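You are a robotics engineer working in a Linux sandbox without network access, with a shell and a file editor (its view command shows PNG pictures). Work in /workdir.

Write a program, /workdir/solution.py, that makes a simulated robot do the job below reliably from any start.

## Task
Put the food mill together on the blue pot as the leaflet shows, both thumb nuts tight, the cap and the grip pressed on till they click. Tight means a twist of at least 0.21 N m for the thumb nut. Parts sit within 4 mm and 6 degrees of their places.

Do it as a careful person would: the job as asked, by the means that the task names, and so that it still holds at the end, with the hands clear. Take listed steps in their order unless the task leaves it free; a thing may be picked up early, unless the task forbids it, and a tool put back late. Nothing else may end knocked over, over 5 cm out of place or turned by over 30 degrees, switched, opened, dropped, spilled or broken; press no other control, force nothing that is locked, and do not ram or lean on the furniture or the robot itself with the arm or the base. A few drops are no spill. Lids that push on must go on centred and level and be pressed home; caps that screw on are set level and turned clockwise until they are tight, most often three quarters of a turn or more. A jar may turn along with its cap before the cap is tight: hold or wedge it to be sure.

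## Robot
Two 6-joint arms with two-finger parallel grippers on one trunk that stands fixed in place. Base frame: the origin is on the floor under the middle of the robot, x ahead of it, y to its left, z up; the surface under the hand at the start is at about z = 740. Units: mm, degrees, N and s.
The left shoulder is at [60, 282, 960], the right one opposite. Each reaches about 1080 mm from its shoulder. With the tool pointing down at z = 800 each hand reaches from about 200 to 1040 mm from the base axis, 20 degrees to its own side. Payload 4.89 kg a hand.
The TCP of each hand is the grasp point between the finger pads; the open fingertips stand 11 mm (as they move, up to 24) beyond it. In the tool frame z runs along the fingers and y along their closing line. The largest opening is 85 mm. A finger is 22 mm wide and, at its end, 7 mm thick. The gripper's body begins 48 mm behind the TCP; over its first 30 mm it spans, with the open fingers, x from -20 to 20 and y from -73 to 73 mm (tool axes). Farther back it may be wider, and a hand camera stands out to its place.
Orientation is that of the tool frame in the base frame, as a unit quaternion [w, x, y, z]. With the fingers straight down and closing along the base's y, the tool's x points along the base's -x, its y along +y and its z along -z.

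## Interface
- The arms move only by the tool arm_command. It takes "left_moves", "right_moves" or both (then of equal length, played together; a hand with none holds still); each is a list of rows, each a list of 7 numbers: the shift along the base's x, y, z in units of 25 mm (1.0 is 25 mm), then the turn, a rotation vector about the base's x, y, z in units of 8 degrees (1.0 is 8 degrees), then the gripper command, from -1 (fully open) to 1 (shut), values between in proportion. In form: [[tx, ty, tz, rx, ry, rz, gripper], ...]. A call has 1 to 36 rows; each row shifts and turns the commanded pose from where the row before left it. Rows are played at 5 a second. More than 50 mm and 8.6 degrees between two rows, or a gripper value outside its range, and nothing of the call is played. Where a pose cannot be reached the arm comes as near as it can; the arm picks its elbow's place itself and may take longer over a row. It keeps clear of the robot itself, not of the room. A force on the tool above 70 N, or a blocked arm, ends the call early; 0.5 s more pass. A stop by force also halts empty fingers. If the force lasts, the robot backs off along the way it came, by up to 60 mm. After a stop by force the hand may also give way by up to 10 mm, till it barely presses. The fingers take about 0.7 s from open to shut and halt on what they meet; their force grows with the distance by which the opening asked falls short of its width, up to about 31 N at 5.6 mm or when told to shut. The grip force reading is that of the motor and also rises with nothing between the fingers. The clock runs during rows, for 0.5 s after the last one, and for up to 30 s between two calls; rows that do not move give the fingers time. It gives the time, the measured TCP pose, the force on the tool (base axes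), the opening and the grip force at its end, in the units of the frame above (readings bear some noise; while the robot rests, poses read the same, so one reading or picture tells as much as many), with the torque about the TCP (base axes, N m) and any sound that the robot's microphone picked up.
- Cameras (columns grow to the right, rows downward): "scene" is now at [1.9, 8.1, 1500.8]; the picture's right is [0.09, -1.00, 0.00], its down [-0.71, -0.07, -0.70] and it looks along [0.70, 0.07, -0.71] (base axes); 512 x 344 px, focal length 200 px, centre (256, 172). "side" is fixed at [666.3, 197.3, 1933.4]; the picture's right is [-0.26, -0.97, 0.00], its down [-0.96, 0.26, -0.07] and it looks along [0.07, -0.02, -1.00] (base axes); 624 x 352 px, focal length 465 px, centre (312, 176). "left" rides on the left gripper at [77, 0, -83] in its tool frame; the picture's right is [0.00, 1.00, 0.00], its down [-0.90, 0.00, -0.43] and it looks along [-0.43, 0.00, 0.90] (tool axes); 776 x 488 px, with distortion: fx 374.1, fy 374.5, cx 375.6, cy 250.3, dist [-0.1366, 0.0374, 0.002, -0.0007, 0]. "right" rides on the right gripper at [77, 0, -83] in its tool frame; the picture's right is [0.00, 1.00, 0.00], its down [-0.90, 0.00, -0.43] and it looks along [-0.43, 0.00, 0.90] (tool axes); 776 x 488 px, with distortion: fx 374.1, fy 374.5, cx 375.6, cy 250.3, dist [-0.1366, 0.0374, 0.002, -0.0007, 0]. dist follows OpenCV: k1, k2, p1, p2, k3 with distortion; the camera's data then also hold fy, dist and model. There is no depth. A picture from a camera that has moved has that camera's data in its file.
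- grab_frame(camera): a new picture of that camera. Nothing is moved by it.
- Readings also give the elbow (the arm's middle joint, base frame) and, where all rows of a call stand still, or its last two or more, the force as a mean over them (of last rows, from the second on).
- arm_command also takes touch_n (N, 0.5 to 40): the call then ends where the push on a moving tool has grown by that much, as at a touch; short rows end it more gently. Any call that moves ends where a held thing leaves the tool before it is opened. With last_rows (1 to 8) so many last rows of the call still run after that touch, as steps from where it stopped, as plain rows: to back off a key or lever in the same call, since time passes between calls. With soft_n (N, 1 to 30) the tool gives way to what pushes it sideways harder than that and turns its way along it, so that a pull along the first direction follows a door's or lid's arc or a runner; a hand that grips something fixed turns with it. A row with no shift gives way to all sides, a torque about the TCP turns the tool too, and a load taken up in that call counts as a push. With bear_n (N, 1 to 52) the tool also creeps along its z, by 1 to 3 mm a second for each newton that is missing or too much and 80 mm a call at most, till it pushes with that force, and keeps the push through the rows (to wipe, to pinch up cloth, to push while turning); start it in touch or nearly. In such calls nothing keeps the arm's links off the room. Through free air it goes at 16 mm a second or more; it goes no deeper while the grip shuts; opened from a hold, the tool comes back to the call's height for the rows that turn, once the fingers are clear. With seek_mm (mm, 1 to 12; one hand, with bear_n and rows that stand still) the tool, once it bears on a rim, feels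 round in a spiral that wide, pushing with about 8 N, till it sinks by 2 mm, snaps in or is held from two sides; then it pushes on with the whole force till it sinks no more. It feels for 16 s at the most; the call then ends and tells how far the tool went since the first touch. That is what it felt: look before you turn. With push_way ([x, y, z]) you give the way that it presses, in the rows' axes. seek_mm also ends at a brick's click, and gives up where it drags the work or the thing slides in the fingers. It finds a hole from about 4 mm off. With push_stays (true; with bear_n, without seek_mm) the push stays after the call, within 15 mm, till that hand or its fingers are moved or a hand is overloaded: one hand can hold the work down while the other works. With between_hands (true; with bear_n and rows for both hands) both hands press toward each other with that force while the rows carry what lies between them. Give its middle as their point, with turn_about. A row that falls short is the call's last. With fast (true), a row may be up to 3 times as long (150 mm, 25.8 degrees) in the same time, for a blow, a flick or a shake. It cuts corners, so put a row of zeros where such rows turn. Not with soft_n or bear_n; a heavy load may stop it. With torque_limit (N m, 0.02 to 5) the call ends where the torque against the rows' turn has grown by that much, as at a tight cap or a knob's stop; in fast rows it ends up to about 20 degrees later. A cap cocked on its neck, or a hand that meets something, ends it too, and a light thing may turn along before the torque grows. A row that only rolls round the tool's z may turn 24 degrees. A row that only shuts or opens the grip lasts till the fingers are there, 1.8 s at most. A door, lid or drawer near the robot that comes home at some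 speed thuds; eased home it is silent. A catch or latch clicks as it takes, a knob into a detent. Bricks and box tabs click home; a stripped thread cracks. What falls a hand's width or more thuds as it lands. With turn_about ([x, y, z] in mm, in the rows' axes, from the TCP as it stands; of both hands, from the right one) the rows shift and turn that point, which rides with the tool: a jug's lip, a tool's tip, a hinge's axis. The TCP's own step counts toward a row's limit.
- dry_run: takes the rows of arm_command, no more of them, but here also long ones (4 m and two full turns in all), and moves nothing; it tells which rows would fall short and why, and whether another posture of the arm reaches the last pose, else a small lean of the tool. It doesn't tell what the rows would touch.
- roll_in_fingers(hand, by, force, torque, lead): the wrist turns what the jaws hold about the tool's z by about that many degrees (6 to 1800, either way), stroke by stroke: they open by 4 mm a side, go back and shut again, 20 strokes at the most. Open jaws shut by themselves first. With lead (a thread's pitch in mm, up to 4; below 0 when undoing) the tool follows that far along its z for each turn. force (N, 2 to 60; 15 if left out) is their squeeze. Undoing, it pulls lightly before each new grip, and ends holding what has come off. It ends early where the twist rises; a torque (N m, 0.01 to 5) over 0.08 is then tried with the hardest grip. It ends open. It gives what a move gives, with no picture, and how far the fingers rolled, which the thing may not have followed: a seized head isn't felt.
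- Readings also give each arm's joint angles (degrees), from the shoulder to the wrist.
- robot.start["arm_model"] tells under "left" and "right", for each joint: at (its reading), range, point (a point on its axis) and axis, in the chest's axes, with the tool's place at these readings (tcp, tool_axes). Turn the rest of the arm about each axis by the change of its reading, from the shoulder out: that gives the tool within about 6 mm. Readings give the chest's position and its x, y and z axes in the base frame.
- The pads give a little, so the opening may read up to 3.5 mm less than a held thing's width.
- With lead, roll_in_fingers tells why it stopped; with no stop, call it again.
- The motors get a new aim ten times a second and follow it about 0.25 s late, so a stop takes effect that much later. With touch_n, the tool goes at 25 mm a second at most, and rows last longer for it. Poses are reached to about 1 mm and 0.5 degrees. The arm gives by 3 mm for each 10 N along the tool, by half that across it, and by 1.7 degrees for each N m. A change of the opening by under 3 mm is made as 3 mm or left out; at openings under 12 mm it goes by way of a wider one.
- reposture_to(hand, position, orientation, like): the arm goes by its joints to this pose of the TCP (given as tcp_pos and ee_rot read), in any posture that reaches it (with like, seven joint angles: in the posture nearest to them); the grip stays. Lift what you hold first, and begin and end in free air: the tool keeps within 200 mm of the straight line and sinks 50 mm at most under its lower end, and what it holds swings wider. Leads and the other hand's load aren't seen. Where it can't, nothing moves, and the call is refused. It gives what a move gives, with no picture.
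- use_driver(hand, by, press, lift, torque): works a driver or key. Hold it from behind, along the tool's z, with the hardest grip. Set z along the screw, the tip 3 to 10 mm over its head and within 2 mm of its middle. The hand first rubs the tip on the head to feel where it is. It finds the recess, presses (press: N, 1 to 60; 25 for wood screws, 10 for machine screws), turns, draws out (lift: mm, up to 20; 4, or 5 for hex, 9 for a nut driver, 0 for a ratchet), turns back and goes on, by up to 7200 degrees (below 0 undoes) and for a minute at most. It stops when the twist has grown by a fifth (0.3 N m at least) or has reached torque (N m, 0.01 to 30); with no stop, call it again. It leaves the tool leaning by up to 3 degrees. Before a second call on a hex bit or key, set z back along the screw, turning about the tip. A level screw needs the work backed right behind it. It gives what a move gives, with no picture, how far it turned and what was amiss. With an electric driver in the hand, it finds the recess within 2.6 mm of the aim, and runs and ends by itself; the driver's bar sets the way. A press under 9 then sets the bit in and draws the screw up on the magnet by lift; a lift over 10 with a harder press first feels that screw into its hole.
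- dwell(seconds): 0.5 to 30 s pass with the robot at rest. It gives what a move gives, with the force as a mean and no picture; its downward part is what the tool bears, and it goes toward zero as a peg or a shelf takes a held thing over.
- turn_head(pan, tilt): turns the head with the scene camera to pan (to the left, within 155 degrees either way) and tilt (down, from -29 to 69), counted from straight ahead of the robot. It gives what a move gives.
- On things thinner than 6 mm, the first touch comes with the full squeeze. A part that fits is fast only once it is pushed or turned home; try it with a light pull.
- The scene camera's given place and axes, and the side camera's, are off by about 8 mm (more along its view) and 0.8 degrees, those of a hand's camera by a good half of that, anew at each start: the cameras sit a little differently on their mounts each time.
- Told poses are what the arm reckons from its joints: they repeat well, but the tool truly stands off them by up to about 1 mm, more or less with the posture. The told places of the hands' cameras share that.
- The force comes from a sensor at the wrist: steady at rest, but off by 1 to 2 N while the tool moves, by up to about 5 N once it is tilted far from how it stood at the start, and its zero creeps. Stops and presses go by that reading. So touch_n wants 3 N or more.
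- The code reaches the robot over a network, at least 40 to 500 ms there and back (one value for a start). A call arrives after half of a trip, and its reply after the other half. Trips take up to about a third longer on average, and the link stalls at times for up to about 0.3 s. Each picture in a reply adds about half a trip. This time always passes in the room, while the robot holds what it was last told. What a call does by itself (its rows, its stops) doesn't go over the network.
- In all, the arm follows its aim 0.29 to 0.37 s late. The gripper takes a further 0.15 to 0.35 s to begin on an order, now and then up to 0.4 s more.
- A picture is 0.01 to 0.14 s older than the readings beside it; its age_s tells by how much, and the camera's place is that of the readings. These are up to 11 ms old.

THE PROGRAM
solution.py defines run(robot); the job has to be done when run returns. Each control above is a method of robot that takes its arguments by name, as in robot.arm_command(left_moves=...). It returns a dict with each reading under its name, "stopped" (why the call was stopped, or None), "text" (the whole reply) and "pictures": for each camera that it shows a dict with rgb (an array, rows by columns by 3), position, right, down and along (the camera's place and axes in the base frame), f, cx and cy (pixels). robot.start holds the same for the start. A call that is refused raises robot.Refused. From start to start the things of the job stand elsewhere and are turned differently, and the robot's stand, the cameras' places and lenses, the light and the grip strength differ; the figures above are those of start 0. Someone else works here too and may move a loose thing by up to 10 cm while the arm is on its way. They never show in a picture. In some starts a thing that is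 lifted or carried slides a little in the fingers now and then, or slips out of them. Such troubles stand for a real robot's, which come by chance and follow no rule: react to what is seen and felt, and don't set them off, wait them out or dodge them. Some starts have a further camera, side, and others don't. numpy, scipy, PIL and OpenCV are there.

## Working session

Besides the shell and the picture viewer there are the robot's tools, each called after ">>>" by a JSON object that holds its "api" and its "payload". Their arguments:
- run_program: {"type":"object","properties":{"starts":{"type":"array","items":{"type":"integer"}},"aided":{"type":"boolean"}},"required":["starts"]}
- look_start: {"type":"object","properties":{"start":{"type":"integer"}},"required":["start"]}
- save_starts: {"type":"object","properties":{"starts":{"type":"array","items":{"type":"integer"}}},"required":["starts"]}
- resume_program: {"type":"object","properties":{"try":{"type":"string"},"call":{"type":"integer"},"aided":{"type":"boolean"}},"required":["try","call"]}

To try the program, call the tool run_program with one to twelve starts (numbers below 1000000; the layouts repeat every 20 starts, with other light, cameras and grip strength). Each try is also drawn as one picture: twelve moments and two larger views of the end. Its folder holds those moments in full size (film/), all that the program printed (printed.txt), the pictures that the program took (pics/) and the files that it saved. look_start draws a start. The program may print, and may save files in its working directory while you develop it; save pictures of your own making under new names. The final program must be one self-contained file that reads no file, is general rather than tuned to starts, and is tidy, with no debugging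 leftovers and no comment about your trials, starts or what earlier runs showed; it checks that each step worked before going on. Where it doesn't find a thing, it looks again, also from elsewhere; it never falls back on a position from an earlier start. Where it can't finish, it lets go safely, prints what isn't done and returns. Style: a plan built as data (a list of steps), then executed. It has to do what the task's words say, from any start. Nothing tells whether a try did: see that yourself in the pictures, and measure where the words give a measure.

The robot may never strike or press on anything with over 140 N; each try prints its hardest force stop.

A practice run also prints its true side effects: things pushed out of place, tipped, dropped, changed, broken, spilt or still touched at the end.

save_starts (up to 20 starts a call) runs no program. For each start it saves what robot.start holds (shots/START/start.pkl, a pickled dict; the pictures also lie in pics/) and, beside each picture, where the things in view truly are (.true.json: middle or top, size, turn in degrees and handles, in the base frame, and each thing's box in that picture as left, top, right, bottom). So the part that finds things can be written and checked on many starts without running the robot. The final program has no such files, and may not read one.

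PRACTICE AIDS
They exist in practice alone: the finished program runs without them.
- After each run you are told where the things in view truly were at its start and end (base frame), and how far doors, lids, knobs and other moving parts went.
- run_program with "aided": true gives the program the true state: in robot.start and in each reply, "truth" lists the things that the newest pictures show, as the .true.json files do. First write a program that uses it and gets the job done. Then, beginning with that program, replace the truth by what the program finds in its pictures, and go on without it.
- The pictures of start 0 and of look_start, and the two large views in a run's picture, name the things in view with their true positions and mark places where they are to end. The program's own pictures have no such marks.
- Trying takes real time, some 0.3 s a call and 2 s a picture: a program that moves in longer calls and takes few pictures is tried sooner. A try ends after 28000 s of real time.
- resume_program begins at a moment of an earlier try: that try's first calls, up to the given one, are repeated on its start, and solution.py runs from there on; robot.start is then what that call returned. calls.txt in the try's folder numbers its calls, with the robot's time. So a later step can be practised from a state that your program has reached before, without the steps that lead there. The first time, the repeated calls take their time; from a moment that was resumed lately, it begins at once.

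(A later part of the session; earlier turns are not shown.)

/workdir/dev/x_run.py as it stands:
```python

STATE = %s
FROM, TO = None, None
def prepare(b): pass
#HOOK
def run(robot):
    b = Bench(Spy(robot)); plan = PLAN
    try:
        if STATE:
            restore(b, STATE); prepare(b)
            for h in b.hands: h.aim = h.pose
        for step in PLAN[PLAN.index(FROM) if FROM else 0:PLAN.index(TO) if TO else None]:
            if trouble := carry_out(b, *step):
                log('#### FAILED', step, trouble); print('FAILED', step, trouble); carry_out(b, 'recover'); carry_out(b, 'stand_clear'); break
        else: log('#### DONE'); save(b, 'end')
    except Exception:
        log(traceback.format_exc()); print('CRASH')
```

```bash
cd /workdir; ls; wc -l src/*.py; cat dev/build.sh; cat dev/mk.py
```

```text
dev
pics
runs
shots
solution.py
src
start0
   276 src/10_geometry.py
    98 src/20_shapes.py
   274 src/30_fit.py
   239 src/40_find.py
   159 src/50_hand.py
   324 src/60_plan.py
   603 src/70_work.py
    54 src/80_run.py
  2027 total
#!/bin/bash
# usage: dev/build.sh [extra files]  -> solution.py
cd /workdir && cat src/*.py "$@" > solution.py && python3 -c "import ast;ast.parse(open('solution.py').read())" && wc -l solution.py
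# usage: mk.py [checkpoint.pkl ['hook code']] -> solution.py = src + harness (+ embedded checkpoint)
import sys, glob, pickle, ast
t = open('/workdir/dev/x_run.py').read()
ck = sys.argv[1] if len(sys.argv) > 1 and sys.argv[1] != '-' else None
t = t.replace('STATE = %s', 'STATE = %r' % (ck and (int(ck.split('_')[-1][:-4]), open(ck, 'rb').read()),))
if len(sys.argv) > 2: t = t.replace('#HOOK', sys.argv[2])
s = ''.join(open(f).read() for f in sorted(glob.glob('/workdir/src/*.py'))) + open('/workdir/dev/x_log.py').read() + t
ast.parse(s); open('/workdir/solution.py', 'w').write(s); print(s.count('\n'), 'lines')
```

```bash
cd /workdir; cat src/10_geometry.py src/20_shapes.py
```

```text
import copy
import functools
import itertools
import math
from typing import NamedTuple

import cv2
import numpy as np
from scipy import ndimage
from scipy.optimize import least_squares
from scipy.spatial import ConvexHull, cKDTree
from scipy.spatial.transform import Rotation


# ----------------------------------------------------------------------------------------------
# Poses: 4 x 4 matrices, in mm; angles are in degrees
# ----------------------------------------------------------------------------------------------

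def shift(x=0.0, y=0.0, z=0.0):
    pose = np.eye(4)
    pose[:3, 3] = x, y, z
    return pose


def turn(x=0.0, y=0.0, z=0.0):
    """The turn by a rotation vector."""
    pose = np.eye(4)
    pose[:3, :3] = cv2.Rodrigues(np.radians([x, y, z], dtype=float))[0]
    return pose


def inv(pose):
    return np.linalg.inv(pose)


def apply(pose, points):
    return np.asarray(points, float) @ pose[:3, :3].T + pose[:3, 3]


def unit(vectors):
    return vectors / (np.linalg.norm(vectors, axis=-1, keepdims=True) + 1e-12)


def wrap(angle):
    return (angle + 180.0) % 360.0 - 180.0


def heading(pose, axis=0):
    return math.degrees(math.atan2(pose[1, axis], pose[0, axis]))


def lean(pose):
    """The angle between a pose's z and the vertical."""
    return math.degrees(math.acos(np.clip(pose[2, 2], -1, 1)))


def offset(start, end):
    """The shift and the rotation vector that lead from one pose to another."""
    spin = Rotation.from_matrix(end[:3, :3] @ start[:3, :3].T).as_rotvec(degrees=True)
    return np.r_[end[:3, 3] - start[:3, 3], spin]


def nudged(pose, step):
    """The pose after a shift and a turn about its own origin; undoes offset()."""
    moved = turn(*step[3:]) @ pose
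    moved[:3, 3] = pose[:3, 3] + step[:3]
    return moved


def raised(pose, height):
    return shift(z=height) @ pose


def apart(a, b):
    """The level distance between two poses."""
    return math.hypot(*(a[:2, 3] - b[:2, 3]))


# ----------------------------------------------------------------------------------------------
# Solids. Each tells its edges as seen from an eye and which rays it blocks, and gives points
# spread over its surface.
# ----------------------------------------------------------------------------------------------

CREASE, OUTLINE = 0.4, 1.0      # how much an edge inside a silhouette counts, and one on it
SKIN = 0.4                      # a ray is not blocked by the surface that it starts from


def spaced(a, b, step):
    """From a to b, both included, in steps no longer than `step`."""
    return np.linspace(a, b, 1 + max(1, math.ceil(np.linalg.norm(np.subtract(b, a)) / step)))


def line(a, b, step):
    a, b = np.asarray(a, float), np.asarray(b, float)
    count = max(1, round(np.linalg.norm(b - a) / step))
    share = (np.arange(count)[:, None] + 0.5) / count
    return a + share * (b - a), np.tile(unit(b - a), (count, 1))


def stack(curves):
    points, tangents, weights = zip(*curves)
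    weights = [np.broadcast_to(w, len(p)) for w, p in zip(weights, points)]
    return np.vstack(points), np.vstack(tangents), np.concatenate(weights)


class Box:
    def __init__(self, xs, ys, zs, at=np.eye(4), drawn=True):
        self.low, self.high = np.array([sorted(xs), sorted(ys), sorted(zs)], float).T
        self.at, self.drawn = at, drawn

    def edges(self, eye, step):
        facing = np.array([eye < self.low, eye > self.high])
        bounds = np.array([self.low, self.high])
        curves = []
        for axis in range(3):
            u, v = (axis + 1) % 3, (axis + 2) % 3
            for i, j in ((0, 0), (0, 1), (1, 0), (1, 1)):
                ends = bounds.copy()
                ends[:, u], ends[:, v] = bounds[i, u], bounds[j, v]
                lit = int(facing[i, u]) + int(facing[j, v])
                curves.append((*line(*ends, step), (0.0, OUTLINE, CREASE)[lit]))
        return stack(curves)

    def blocks(self, starts, ways):
        ways = np.where(np.abs(ways) < 1e-9, 1e-9, ways)
        a, b = (self.low - starts) / ways, (self.high - starts) / ways
        enter, leave = np.minimum(a, b).max(1), np.maximum(a, b).min(1)
        return (leave > SKIN) & (leave > enter + 0.05)

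    def surface(self, step):
        axes = [spaced(low, high, step) for low, high in zip(self.low, self.high)]
        points = np.stack(np.meshgrid(*axes), -1).reshape(-1, 3)
        return points[((points == self.low) | (points == self.high)).any(1)]


class Lathe:
    """A turned solid. Its section is a loop of (radius, height) that runs up the outer side."""

    def __init__(self, section, at=np.eye(4), drawn=True):
        self.at, self.drawn = at, drawn
        self.a = np.array(section, float)
        self.b = np.roll(self.a, -1, 0)
        self.normals = unit((self.b - self.a)[:, ::-1] * [1, -1])

    def edges(self, eye, step):
        away, bearing = math.hypot(eye[0], eye[1]) + 1e-9, math.atan2(eye[1], eye[0])
        curves = []
        for k, ((r, z), (r2, z2)) in enumerate(zip(self.a, self.b)):
            before, after = self.normals[k - 1], self.normals[k]
            if r > 0:
                count = max(8, round(2 * math.pi * r / step))
                angle = np.arange(count) * 2 * math.pi / count
                cos, sin = np.cos(angle), np.sin(angle)
                sight = np.c_[eye[0] * cos + eye[1] * sin - r, np.full(count, eye[2] - z)]
                lit = (sight @ before > 0).astype(int) + (sight @ after > 0)
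                weight = np.array([0.0, OUTLINE, CREASE * (before @ after < 0.8)])[lit]
                curves.append((np.c_[r * cos, r * sin, np.full(count, z)],
                               np.c_[-sin, cos, np.zeros(count)], weight))
            if abs(after[0]) > 1e-3 and max(r, r2) > 0:
                cos = (r - after[1] * (eye[2] - z) / after[0]) / away
                for side in (-1, 1):
                    angle = bearing + side * math.acos(np.clip(cos, -1, 1))
                    out = np.array([math.cos(angle), math.sin(angle)])
                    seen = abs(cos) < 1 and after[0] > 0
                    curves.append((*line([*out * r, z], [*out * r2, z2], step), OUTLINE * seen))
        return stack(curves)

    def blocks(self, starts, ways):
        hit = np.zeros(len(starts), bool)
        rise = np.where(np.abs(ways[:, 2]) < 1e-9, 1e-9, ways[:, 2])
        for (r, z), (r2, z2) in zip(self.a, self.b):
            if z == z2:
                t = (z - starts[:, 2]) / rise
                radius = np.linalg.norm(starts[:, :2] + t[:, None] * ways[:, :2], axis=1)
                hit |= (t > SKIN) & (radius > min(r, r2)) & (radius < max(r, r2))
            elif max(r, r2) > 0:
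                slope = (r2 - r) / (z2 - z)
                here = r + slope * (starts[:, 2] - z)
                a = (ways[:, :2] ** 2).sum(1) - (slope * rise) ** 2 + 1e-12
                b = (starts[:, :2] * ways[:, :2]).sum(1) - here * slope * rise
                root = b * b - a * ((starts[:, :2] ** 2).sum(1) - here ** 2)
                for side in (-1, 1):
                    t = (side * np.sqrt(np.abs(root)) - b) / a
                    share = (starts[:, 2] + t * rise - z) / (z2 - z)
                    hit |= (root > 1e-6) & (t > SKIN) & (share > 0) & (share < 1)
        return hit

    def surface(self, step):
        rings = []
        for r, z in np.vstack([spaced(a, b, step)[:-1] for a, b in zip(self.a, self.b)]):
            angle = np.linspace(0, 2 * math.pi, 2 + round(2 * math.pi * r / step))[:-1]
            rings.append(np.c_[r * np.cos(angle), r * np.sin(angle), np.full(len(angle), z)])
        return np.vstack(rings)


class Blade(Lathe):
    """A spiral plate that climbs from `low` to `high` over `sweep` degrees, starting at x."""

    def __init__(self, inner, outer, low, high, sweep):
        super().__init__([(inner, 0), (outer, 0), (outer, high), (inner, high)])
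        self.inner, self.outer, self.low, self.high = inner, outer, low, high
        self.sweep = math.radians(sweep)

    def point(self, radius, angle):
        height = self.low + (self.high - self.low) * angle / self.sweep
        return np.stack([radius * np.cos(angle), radius * np.sin(angle), height], -1)

    def edges(self, eye, step):
        angle = np.linspace(0, self.sweep, round(self.outer * self.sweep / step))
        rim = self.point(self.outer, angle)
        curves = [(rim, unit(self.point(self.outer, angle + 1e-3) - rim), OUTLINE)]
        for end in (0.0, self.sweep):
            ends = self.point(self.inner, end), self.point(self.outer, end)
            curves.append((*line(*ends, step), OUTLINE))
        return stack(curves)

    def blocks(self, starts, ways):
        hit = np.zeros(len(starts), bool)
        rise = np.where(np.abs(ways[:, 2]) < 1e-9, 1e-9, ways[:, 2])
        for height in np.linspace(self.low, self.high, 12):
            t = (height - starts[:, 2]) / rise
            x, y = (starts[:, :2] + t[:, None] * ways[:, :2]).T
            angle, radius = np.arctan2(y, x) % (2 * math.pi), np.hypot(x, y)
            level = np.abs(self.point(1.0, angle)[:, 2] - height) < 1.3
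            hit |= (t > 5) & level & (radius < self.outer) & (angle < self.sweep)
        return hit

    def surface(self, step):
        return np.vstack([self.point(r, spaced(0.0, self.sweep, step / r))
                          for r in spaced(self.inner, self.outer, step)])


class Lines:
    """Straight edges that are always in sight, with no body behind them."""
    at, drawn = np.eye(4), True

    def __init__(self, ends):
        self.ends = ends

    def edges(self, eye, step):
        return stack([(*line(a, b, step), OUTLINE) for a, b in self.ends])

    def blocks(self, starts, ways):
        return np.zeros(len(starts), bool)

    def surface(self, step):
        return np.vstack([spaced(a, b, step) for a, b in self.ends])


def rod(radius, low, high, **more):
    return Lathe([(0, low), (radius, low), (radius, high), (0, high)], **more)


def tube(inner, outer, height, **more):
    return Lathe([(inner, 0), (outer, 0), (outer, height), (inner, height)], **more)


def surface(solids, step):
    return np.vstack([apply(solid.at, solid.surface(step)) for solid in solids])


def blocked(solids, pose, points, eye):
    """Which of the points do these solids, standing at `pose`, hide from the eye?"""
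    hidden = np.zeros(len(points), bool)
    for solid in solids:
        back = inv(pose @ solid.at)
        starts = apply(back, points)
        hidden |= solid.blocks(starts, unit(apply(back, eye) - starts))
    return hidden


def sunk(solids, pose, points):
    """How many of the points lie more than 2 mm deep in these solids?"""
    for way in (*np.eye(3), *-np.eye(3)):
        points = points[blocked(solids, pose, points + 2 * way, pose[:3, 3] + 1e5 * way)]
    return len(points)


# ----------------------------------------------------------------------------------------------
# The shapes of the hand and of the things. A part's origin is under its axis, at its foot.
# ----------------------------------------------------------------------------------------------

TABLE = 740.0
OPEN = 85.2
SIDES = (-1, 1)
TOLD_MOUNT = shift(76.9, 0, -83.8) @ turn(y=-25.53) @ turn(z=90)     # the camera, in the tool's frame


def tip_reach(width):
    """How far the fingertips stand beyond the TCP at an opening."""
    return math.sqrt(57.15 ** 2 - (width / 2 - 5.2) ** 2) - 32.6


def pad_outline(shank):
    """The sharp edges of the open fingers in their camera; of the outer ones, `shank` mm."""
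    ends = []
    for side in SIDES:
        inner, outer = side * 43.06, side * 49.73
        ends += [((-11.07, inner, -25), (-11.07, inner, 7.5)), ((-7, inner, 11.5), (7, inner, 11.5)),
                 ((10.3, inner + side, 9.6), (10.3, outer - side, 9.6)),
                 ((11.07, outer, 7.5), (11.07, outer, 7.5 - shank))]
    return [Lines(ends)]


def hand_solids(width):
    """What of the hand its own camera sees, a little oversize."""
    tip, half = tip_reach(width), width / 2
    solids = [Box((-30, 30), (-75, 75), (-80, -47))]
    for side in SIDES:
        for wide, near, far, back, front in ((11.7, -0.3, 8, tip - 38, tip + 1.2),
                                             (9, 7, 17, tip - 40, tip - 8),
                                             (19, -0.3, 42, -50, tip - 37)):
            solids.append(Box((-wide, wide), (side * (half + near), side * (half + far)), (back, front)))
    return solids


@functools.cache
def hand_balls(width):
    """The whole hand as balls: rows of centre and radius."""
    tip, half = tip_reach(width), width / 2
    chains = [((0, 0, -105), (0, 0, -240), 44), ((77, 0, -88), (35, 0, -150), 25),
              ((-50, 0, -135), (-50, 0, -200), 32)]
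    for side in SIDES:
        pad, knuckle = side * (half + 3.7), side * (54 + 0.16 * half)
        chains += [((x, pad, tip - 4), (x, pad, tip - 36), 4.2) for x in (-7, 0, 7)]
        chains += [((x, side * (half + 8), tip - 47), (x, side * 13, -78), 10) for x in (-10, 10)]
        chains += [((x, side * 24, -96), (x, side * 24, -116), 18) for x in (-22, 22)]
        chains += [((0, side * (half + 8), tip - 20), (0, side * (half + 11), tip - 42), 8),
                   ((0, side * (half + 22), tip - 51), (0, knuckle, -64 - 0.56 * half), 12)]
    return np.array([(*centre, radius) for a, b, radius in chains for centre in spaced(a, b, 1.2 * radius)])


def along_x(y, z):
    return shift(0, y, z) @ turn(y=90)


def along_y(x, z):
    return shift(x, 0, z) @ turn(x=-90)


SHAPES = {
    "leaflet": [Box((-210, 210), (0, 323), (-0.5, 0), at=shift(z=1.5) @ turn(x=55))],
    "pot": [
        Lathe([(0, 0), (85, 0), (88.5, 6), (89.5, 85), (86.5, 85), (86.5, 10), (85.5, 6.5), (83, 4),
               (79.5, 3), (0, 3)]),
        *[rod(4.5, -23, 23, at=along_y(122 * side, 73.2)) for side in SIDES],
        *[rod(4.5, *sorted((86 * side, 110 * side)), at=along_x(34.6 * y, 73.2))
          for side in SIDES for y in SIDES],
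        *[rod(5, -8, 8, drawn=False, at=shift(118 * x, 30 * y, 73.2) @ turn(z=45 * x * y) @ turn(x=90))
          for x in SIDES for y in SIDES]],
    "bowl": [
        Lathe([(53, 0), (63, 0), (84, 36.7), (96.2, 36.7), (96.2, 39.8), (84.2, 39.8), (99.1, 80.5),
               (95.7, 80.5), (81, 40), (60.7, 7), (60.7, 3.5), (53, 3.5)]),
        *[Box((99 * side, 123 * side), (-13.7, 13.7), (76, 80)) for side in SIDES],
        *[rod(3, 80, 101, at=shift(110 * side)) for side in SIDES],
        Box((-8, 8), (-114, -95), (64, 72), drawn=False),
        Lathe([(0, -188), (8.6, -188), (11.6, -183), (11.6, -124), (8.5, -114), (0, -114)], at=along_y(0, 68.5))],
    "disc": [Lathe([(0, 0), (59.7, 0), (59.7, 2.8), (6, 2.8), (6, 20), (4, 23), (0, 23)])],
    "sweeper": [
        Lathe([(0, 0), (17, 0), (17, 30), (14, 34.2), (4.95, 34.2), (4.95, 89), (0, 89)]),
        Box((-3.35, 3.35), (-3.35, 3.35), (89, 106)), rod(2.5, 106, 117), Blade(17, 56, 3, 25.2, 332)],
    "spring": [tube(7.4, 9.5, 28)],
    "collar": [tube(5.85, 14, 11.3)],
    "bar": [
        Box((-124, 124), (-12, 12), (0, 10)), tube(5.8, 12, 16),
        *[rod(3.87, 9.99, 10, at=shift(110 * side)) for side in SIDES]],
    "nut": [Lathe([(4, 0), (9, 0), (9, 6), (15.1, 6), (15.1, 15.7), (13.6, 17), (4, 17)])],
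    "crank": [
        Box((-12, 12), (-12, 12), (0, 16)), Box((12, 81.5), (-8.4, 8.4), (0.4, 9.5)),
        rod(4, 9.5, 36, at=shift(70)), Box((-3.86, 3.86), (-3.86, 3.86), (15.99, 16))],
    "grip": [Lathe([(4, 0), (12, 0), (12, 28), (15.6, 32.5), (15.6, 39.3), (13.1, 43.2), (0, 46),
                    (0, 26), (4, 26)])],
    "cap": [Lathe([(3.5, 0), (10.9, 0), (10.9, 14.7), (8, 17.1), (0, 19), (0, 13), (3.5, 13)])],
}
```

```bash
cd /workdir; cat src/30_fit.py
```

```text
# ----------------------------------------------------------------------------------------------
# Fitting shapes to the edges in pictures
# ----------------------------------------------------------------------------------------------

def picture_pose(picture):
    pose = shift(*picture["position"])
    axes = np.array([picture["right"], picture["down"], picture["along"]], float).T
    pose[:3, :3] = Rotation.from_matrix(axes).as_matrix()
    return pose


def edge_field(image):
    """The relative contrast at each pixel as a complex number, whose angle is twice the direction
    across the edge, so that a step from dark to light and one from light to dark are alike."""
    slope = cv2.Sobel(image, -1, 1, 0) + 1j * cv2.Sobel(image, -1, 0, 1)
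    return (slope ** 2).sum(-1) / (8 * (cv2.blur(image.mean(-1), (5, 5)) + 30)) ** 2


class View:
    """A picture from a hand's camera, with the pose of the tool and its opening at the time."""

    def __init__(self, picture, hand, width):
        self.hand, self.width = hand, width
        self.tool = picture_pose(picture) @ inv(TOLD_MOUNT)
        self.image = cv2.GaussianBlur(picture["rgb"].astype(np.float32), (0, 0), 0.7)
        self.focal = np.array([picture["f"], picture.get("fy", picture["f"])])
        self.centre = np.array([picture["cx"], picture["cy"]])
        self.lens = picture.get("dist", np.zeros(5))
        self.open = np.ones(self.image.shape[:2], np.uint8)
        for solid in hand_solids(width):
            hull = cv2.convexHull(self.pixels(apply(self.tool, solid.surface(10))).astype(np.int32))
            cv2.fillConvexPoly(self.open, hull, 0)
        self.open = cv2.erode(self.open, np.ones((7, 7), np.uint8), borderValue=0)
        self.fresh = np.ones_like(self.open)        # 0 on the edges that known things account for

    @property
    def pose(self):
        return self.tool @ self.hand.mount

    @property
    def eye(self):
        return self.pose[:3, 3]

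    def pixels(self, points):
        local = apply(inv(self.pose), points)
        depth = np.maximum(local[..., 2], 1.0)
        x, y = np.clip(local[..., 0] / depth, -2, 2), np.clip(local[..., 1] / depth, -2, 2)
        k1, k2, p1, p2, k3 = self.lens
        r2 = x * x + y * y
        scale = 1 + r2 * (k1 + r2 * (k2 + r2 * k3))
        bent = np.stack([x * scale + 2 * p1 * x * y + p2 * (r2 + 2 * x * x),
                         y * scale + 2 * p2 * x * y + p1 * (r2 + 2 * y * y)], -1)
        return bent * self.focal + self.centre

    def framed(self, pixels):
        return np.all((pixels > 3) & (pixels < np.array(self.image.shape[1::-1]) - 4), -1)

    def unhidden(self, pixels):
        """Which pixels lie in the picture and beside the hand?"""
        return self.sample(self.open, pixels, cv2.INTER_NEAREST) > 0

    def unexplained(self, pixels):
        return self.sample(self.fresh, pixels, cv2.INTER_NEAREST) > 0

    def without(self, things):
        """The same view, in which the edges of these things tell nothing about any other."""
        view = copy.copy(self)
        view.fresh = self.fresh.copy()
        for thing in things:
            trace = Trace(thing.solids, thing.pose, self, thing.screens(things, thing.pose))
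            for column, row in np.rint(trace.project(thing.pose)[0]).astype(int):
                cv2.circle(view.fresh, (column, row), 3, 0, -1)
        view.ridges = self.ridges * view.fresh
        return view

    def colours(self, pixels):
        return self.sample(self.image, pixels, cv2.INTER_CUBIC)

    def ridges(self):
        """The picture's edges, thinned and evened out, as complex numbers (see `edge_field`)."""
        edges = edge_field(self.image)
        edges /= cv2.dilate(np.abs(edges), np.ones((5, 5))) + 0.04 ** 2
        return np.pad(ndimage.gaussian_filter(edges[1:-1, 1:-1], 0.8), 1)

    def shades(self, points):
        red, green, blue = np.moveaxis(np.log(self.colours(self.pixels(points)).clip(0) + 8), -1, 0)
        return np.stack([red - green, blue - green, green], -1)

    def tints(self, points):
        """The shades at points against the wood's, which is the warmest colour around."""
        way = self.pose[:3, 2]
        around = np.mgrid[-200:201:10, -200:201:10, 0:1].reshape(3, -1).T
        around = around + self.eye + way * (TABLE - self.eye[2]) / way[2]
        shades = self.shades(around[self.unhidden(self.pixels(around))])
        warmth = shades[:, 0] - shades[:, 1]
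        return self.shades(points) - np.median(shades[warmth >= np.percentile(warmth, 60)], 0)

    @staticmethod
    def sample(image, pixels, method):
        grid = np.asarray(pixels if pixels.ndim == 3 else pixels[None], np.float32)
        values = cv2.remap(image, grid, None, method, borderMode=cv2.BORDER_REPLICATE)
        return values if pixels.ndim == 3 else values[0]


def edges_seen(solids, pose, eye, step):
    """The points, tangents and weights of a shape's edges that show from an eye, in its frame."""
    curves = []
    for solid in solids:
        if solid.drawn:
            points, tangents, weights = solid.edges(apply(inv(pose @ solid.at), eye), step)
            curves.append((apply(solid.at, points), tangents @ solid.at[:3, :3].T, weights))
    points, tangents, weights = stack(curves)
    keep = weights > 0
    keep[keep] = ~blocked(solids, pose, apply(pose, points[keep]), eye)
    return points[keep], tangents[keep], weights[keep]


class Trace:
    """The visible edge points of a shape in one view. `screens` are what else may hide them."""

    def __init__(self, solids, pose, view, screens=()):
        middle = apply(pose, surface(solids[:1], 50).mean(0))
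        step = 3.0 * np.linalg.norm(view.eye - middle) / view.focal[0]
        points, tangents, weights = edges_seen(solids, pose, view.eye, step)
        pixels = view.pixels(apply(pose, points))
        keep = view.framed(pixels) & view.unexplained(pixels)
        for others, place in screens:
            keep[keep] = ~blocked(others, place, apply(pose, points[keep]), view.eye)
        self.view = view
        self.points, self.tangents, self.weights = points[keep], tangents[keep], weights[keep]

    def project(self, pose):
        """The edge points' pixels and the directions across the edges there."""
        points = apply(pose, self.points)
        pixels = self.view.pixels(points)
        along = unit(self.view.pixels(points + 0.1 * self.tangents @ pose[:3, :3].T) - pixels)
        return pixels, along[:, ::-1] * [1, -1]

    def score(self, poses):
        """For each of many poses near the first one: the weight of the points that lie along edges."""
        some = np.s_[::1 + len(self.points) // 250]
        across = self.project(poses[0])[1][some] @ [1, -1j]
        points = self.points[some] @ poses[:, :3, :3].transpose(0, 2, 1) + poses[:, None, :3, 3]
        column, row = np.moveaxis(np.rint(self.view.pixels(points)).astype(int), -1, 0)
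        height, width = self.view.ridges.shape
        edges = self.view.ridges[row.clip(0, height - 1), column.clip(0, width - 1)]
        return (edges @ (self.weights[some] * across ** 2)).real * some.step

    def match(self, pose, reach):
        """For each point: how far across the picture's edge lies, in pixels, and how clear it is."""
        pixels, across = self.project(pose)
        if not len(pixels):
            return np.zeros(0), np.zeros(0), across
        taps = np.arange(-reach - 1.5, reach + 1.6, 0.5)
        strip = self.view.colours(pixels[:, None] + taps[None, :, None] * across[:, None])
        level = strip.mean((1, 2))[:, None] + 30.0
        slope = np.linalg.norm(strip[:, 2:] - strip[:, :-2], axis=2) / level
        left, middle, right = slope[:, :-2], slope[:, 1:-1], slope[:, 2:]
        peak = (middle >= left) & (middle > right)
        merit = peak * np.sqrt(middle) * np.exp(-0.5 * (taps[2:-2] / reach) ** 2)
        best = np.arange(len(pixels)), merit.argmax(1)
        bend = np.minimum(left[best] - 2 * middle[best] + right[best], -1e-6)
        miss = taps[2:-2][best[1]] + 0.25 * (left[best] - right[best]) / bend
        clear = np.clip((middle[best] - 0.02) / 0.10, 0, 1) * peak[best]
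        return np.where(peak[best], miss, 0.0), clear, across

    def equations(self, pose, reach):
        """Weighted rows of the fit: the pull of a shift of each point, and what it misses."""
        miss, clear, across = self.match(pose, reach)
        points = apply(pose, self.points)
        pixels = self.view.pixels(points)
        pull = np.stack([((self.view.pixels(points + 0.1 * axis) - pixels) * across).sum(1) / 0.1
                         for axis in np.eye(3)], 1)
        weight = np.sqrt(self.weights * clear) / (1 + (miss / (0.3 * reach)) ** 2)
        return points, pull * weight[:, None], miss * weight

    def support(self, pose, within=1.2):
        """The weight of the points that lie on an edge of the picture, and that of all."""
        miss, clear, _ = self.match(pose, 2.0)
        return np.array([(self.weights * clear * (np.abs(miss) < within)).sum(), self.weights.sum()])


def traces_of(solids, pose, views, screens):
    return [Trace(solids, pose, view, [(hand_solids(view.width), view.tool), *screens])
            for view in views]


def levers(points, pull, pivot, axes=np.eye(3)):
    """How the misses answer a shift along `axes` and a turn about them at `pivot`."""
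    return np.c_[pull @ axes, np.radians(np.cross(points - pivot, pull)) @ axes]


def search(traces, pose, slack, about):
    """Tries many steps from a pose, in units of the slack, and closes in on the best."""
    dice, total = np.random.default_rng(0), sum(trace.weights.sum() for trace in traces) + 5.0
    best = np.zeros((1, 6))
    for spread in (1.0, 0.3, 0.1, 0.05):
        strides = dice.normal(size=(900, 6)) * np.where(dice.random((900, 6)) < 0.15, 1.0, spread)
        steps = np.vstack([best, np.repeat(best, 900 // len(best), 0) + strides * (slack > 0)])
        moves = np.tile(np.eye(4), (len(steps), 1, 1))
        moves[:, :3, 3] = (steps * slack)[:, :3]
        moves[:, :3, :3] = Rotation.from_rotvec((steps * slack)[:, 3:], degrees=True).as_matrix()
        poses = about @ moves @ inv(about) @ pose
        order = np.argsort(0.004 * (steps ** 2).sum(1) - sum(trace.score(poses) for trace in traces) / total)
        best = steps[order[:12]]
    return poses[order[0]], best[0]


def fit(solids, pose, views, slack, screens=(), about=None):
    """Pulls a shape onto its edges. `slack` is how far it may be off along and about the axes of
    the frame `about`. Returns the pose and the share of its edges that the pictures bear out."""
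    about = shift(*pose[:3, 3]) if about is None else about
    axes, pivot, slack = about[:3, :3], about[:3, 3], np.asarray(slack, float)
    pose, moved = search(traces_of(solids, pose, views, screens), pose, slack, about)
    traces = traces_of(solids, pose, views, screens)
    for reach in (3, 3, 2, 2, 1.5, 1.5):
        rows = [trace.equations(pose, reach) for trace in traces]
        lever = np.vstack([levers(points, pull, pivot, axes) for points, pull, _ in rows]) * slack
        miss = np.concatenate([row[2] for row in rows])
        step = np.linalg.solve(lever.T @ lever + np.eye(6), lever.T @ miss - moved)
        moved = moved + step
        pose = about @ shift(*(step * slack)[:3]) @ turn(*(step * slack)[3:]) @ inv(about) @ pose
    good, total = sum(trace.support(pose) for trace in traces)
    return pose, good / (total + 5.0)


def seat_camera(hand, views):
    """A first calibration, from the outline of the open fingers: they are dark in every view."""
    brightest = np.max([view.image[..., 0] for view in views], 0)
    dark = brightest < 0.55 * np.median(brightest)
    outside = ndimage.distance_transform_edt(~dark) - ndimage.distance_transform_edt(dark)
    outline = apply(views[0].tool, surface(pad_outline(4), 1.0))

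    def misses(step):
        hand.mount = TOLD_MOUNT @ shift(*step)
        return ndimage.map_coordinates(outside, views[0].pixels(outline).T[::-1], order=1, mode="nearest")

    step = np.zeros(3)
    for scale in (8.0, 3.0, 1.5):
        step = least_squares(misses, step, loss="cauchy", f_scale=scale).x
    hand.mount = TOLD_MOUNT @ shift(*step)


def calibrate(hands, views, things, reaches):
    """Finds how the cameras truly sit on the hands, from the fingers and from things that stand
    on the table. The things' places are refined along with that."""
    slack = np.array([(5, 5, 7, 0.5, 0.5, 0.5)] * len(hands) + [(5, 5, 0, 0, 0, 5)] * len(things))
    for reach in reaches:
        traces = [(None, Trace(pad_outline(30), view.tool, view)) for view in views]
        for thing in things:
            screens = thing.screens(things, thing.pose)
            traces += [(thing, trace) for trace in traces_of(thing.solids, thing.pose, views, screens)]
        for _ in range(3):
            normal, target = np.eye(slack.size), np.zeros(slack.size)
            target[:6 * len(hands)] = np.ravel([offset(hand.mount, TOLD_MOUNT) / slack[0] for hand in hands])
            for thing, trace in traces:
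                view = trace.view
                points, pull, miss = trace.equations(thing.pose if thing else view.tool, reach)
                lever = np.zeros((len(points), *slack.shape))
                lever[:, hands.index(view.hand)] = -levers(points, pull, view.eye, view.tool[:3, :3])
                if thing:
                    lever[:, len(hands) + things.index(thing)] = levers(points, pull, thing.pose[:3, 3])
                lever = (lever * slack).reshape(len(points), slack.size)
                share = 1 / max(1, len(points) / 150) if thing else len(hands) / len(views)
                normal += share * lever.T @ lever
                target += share * lever.T @ miss
            steps = np.linalg.solve(normal, target).reshape(-1, 6) * slack
            for hand, step in zip(hands, steps):
                hand.mount = nudged(hand.mount, step)
            for thing, step in zip(things, steps[len(hands):]):
                thing.pose = nudged(thing.pose, step)
```

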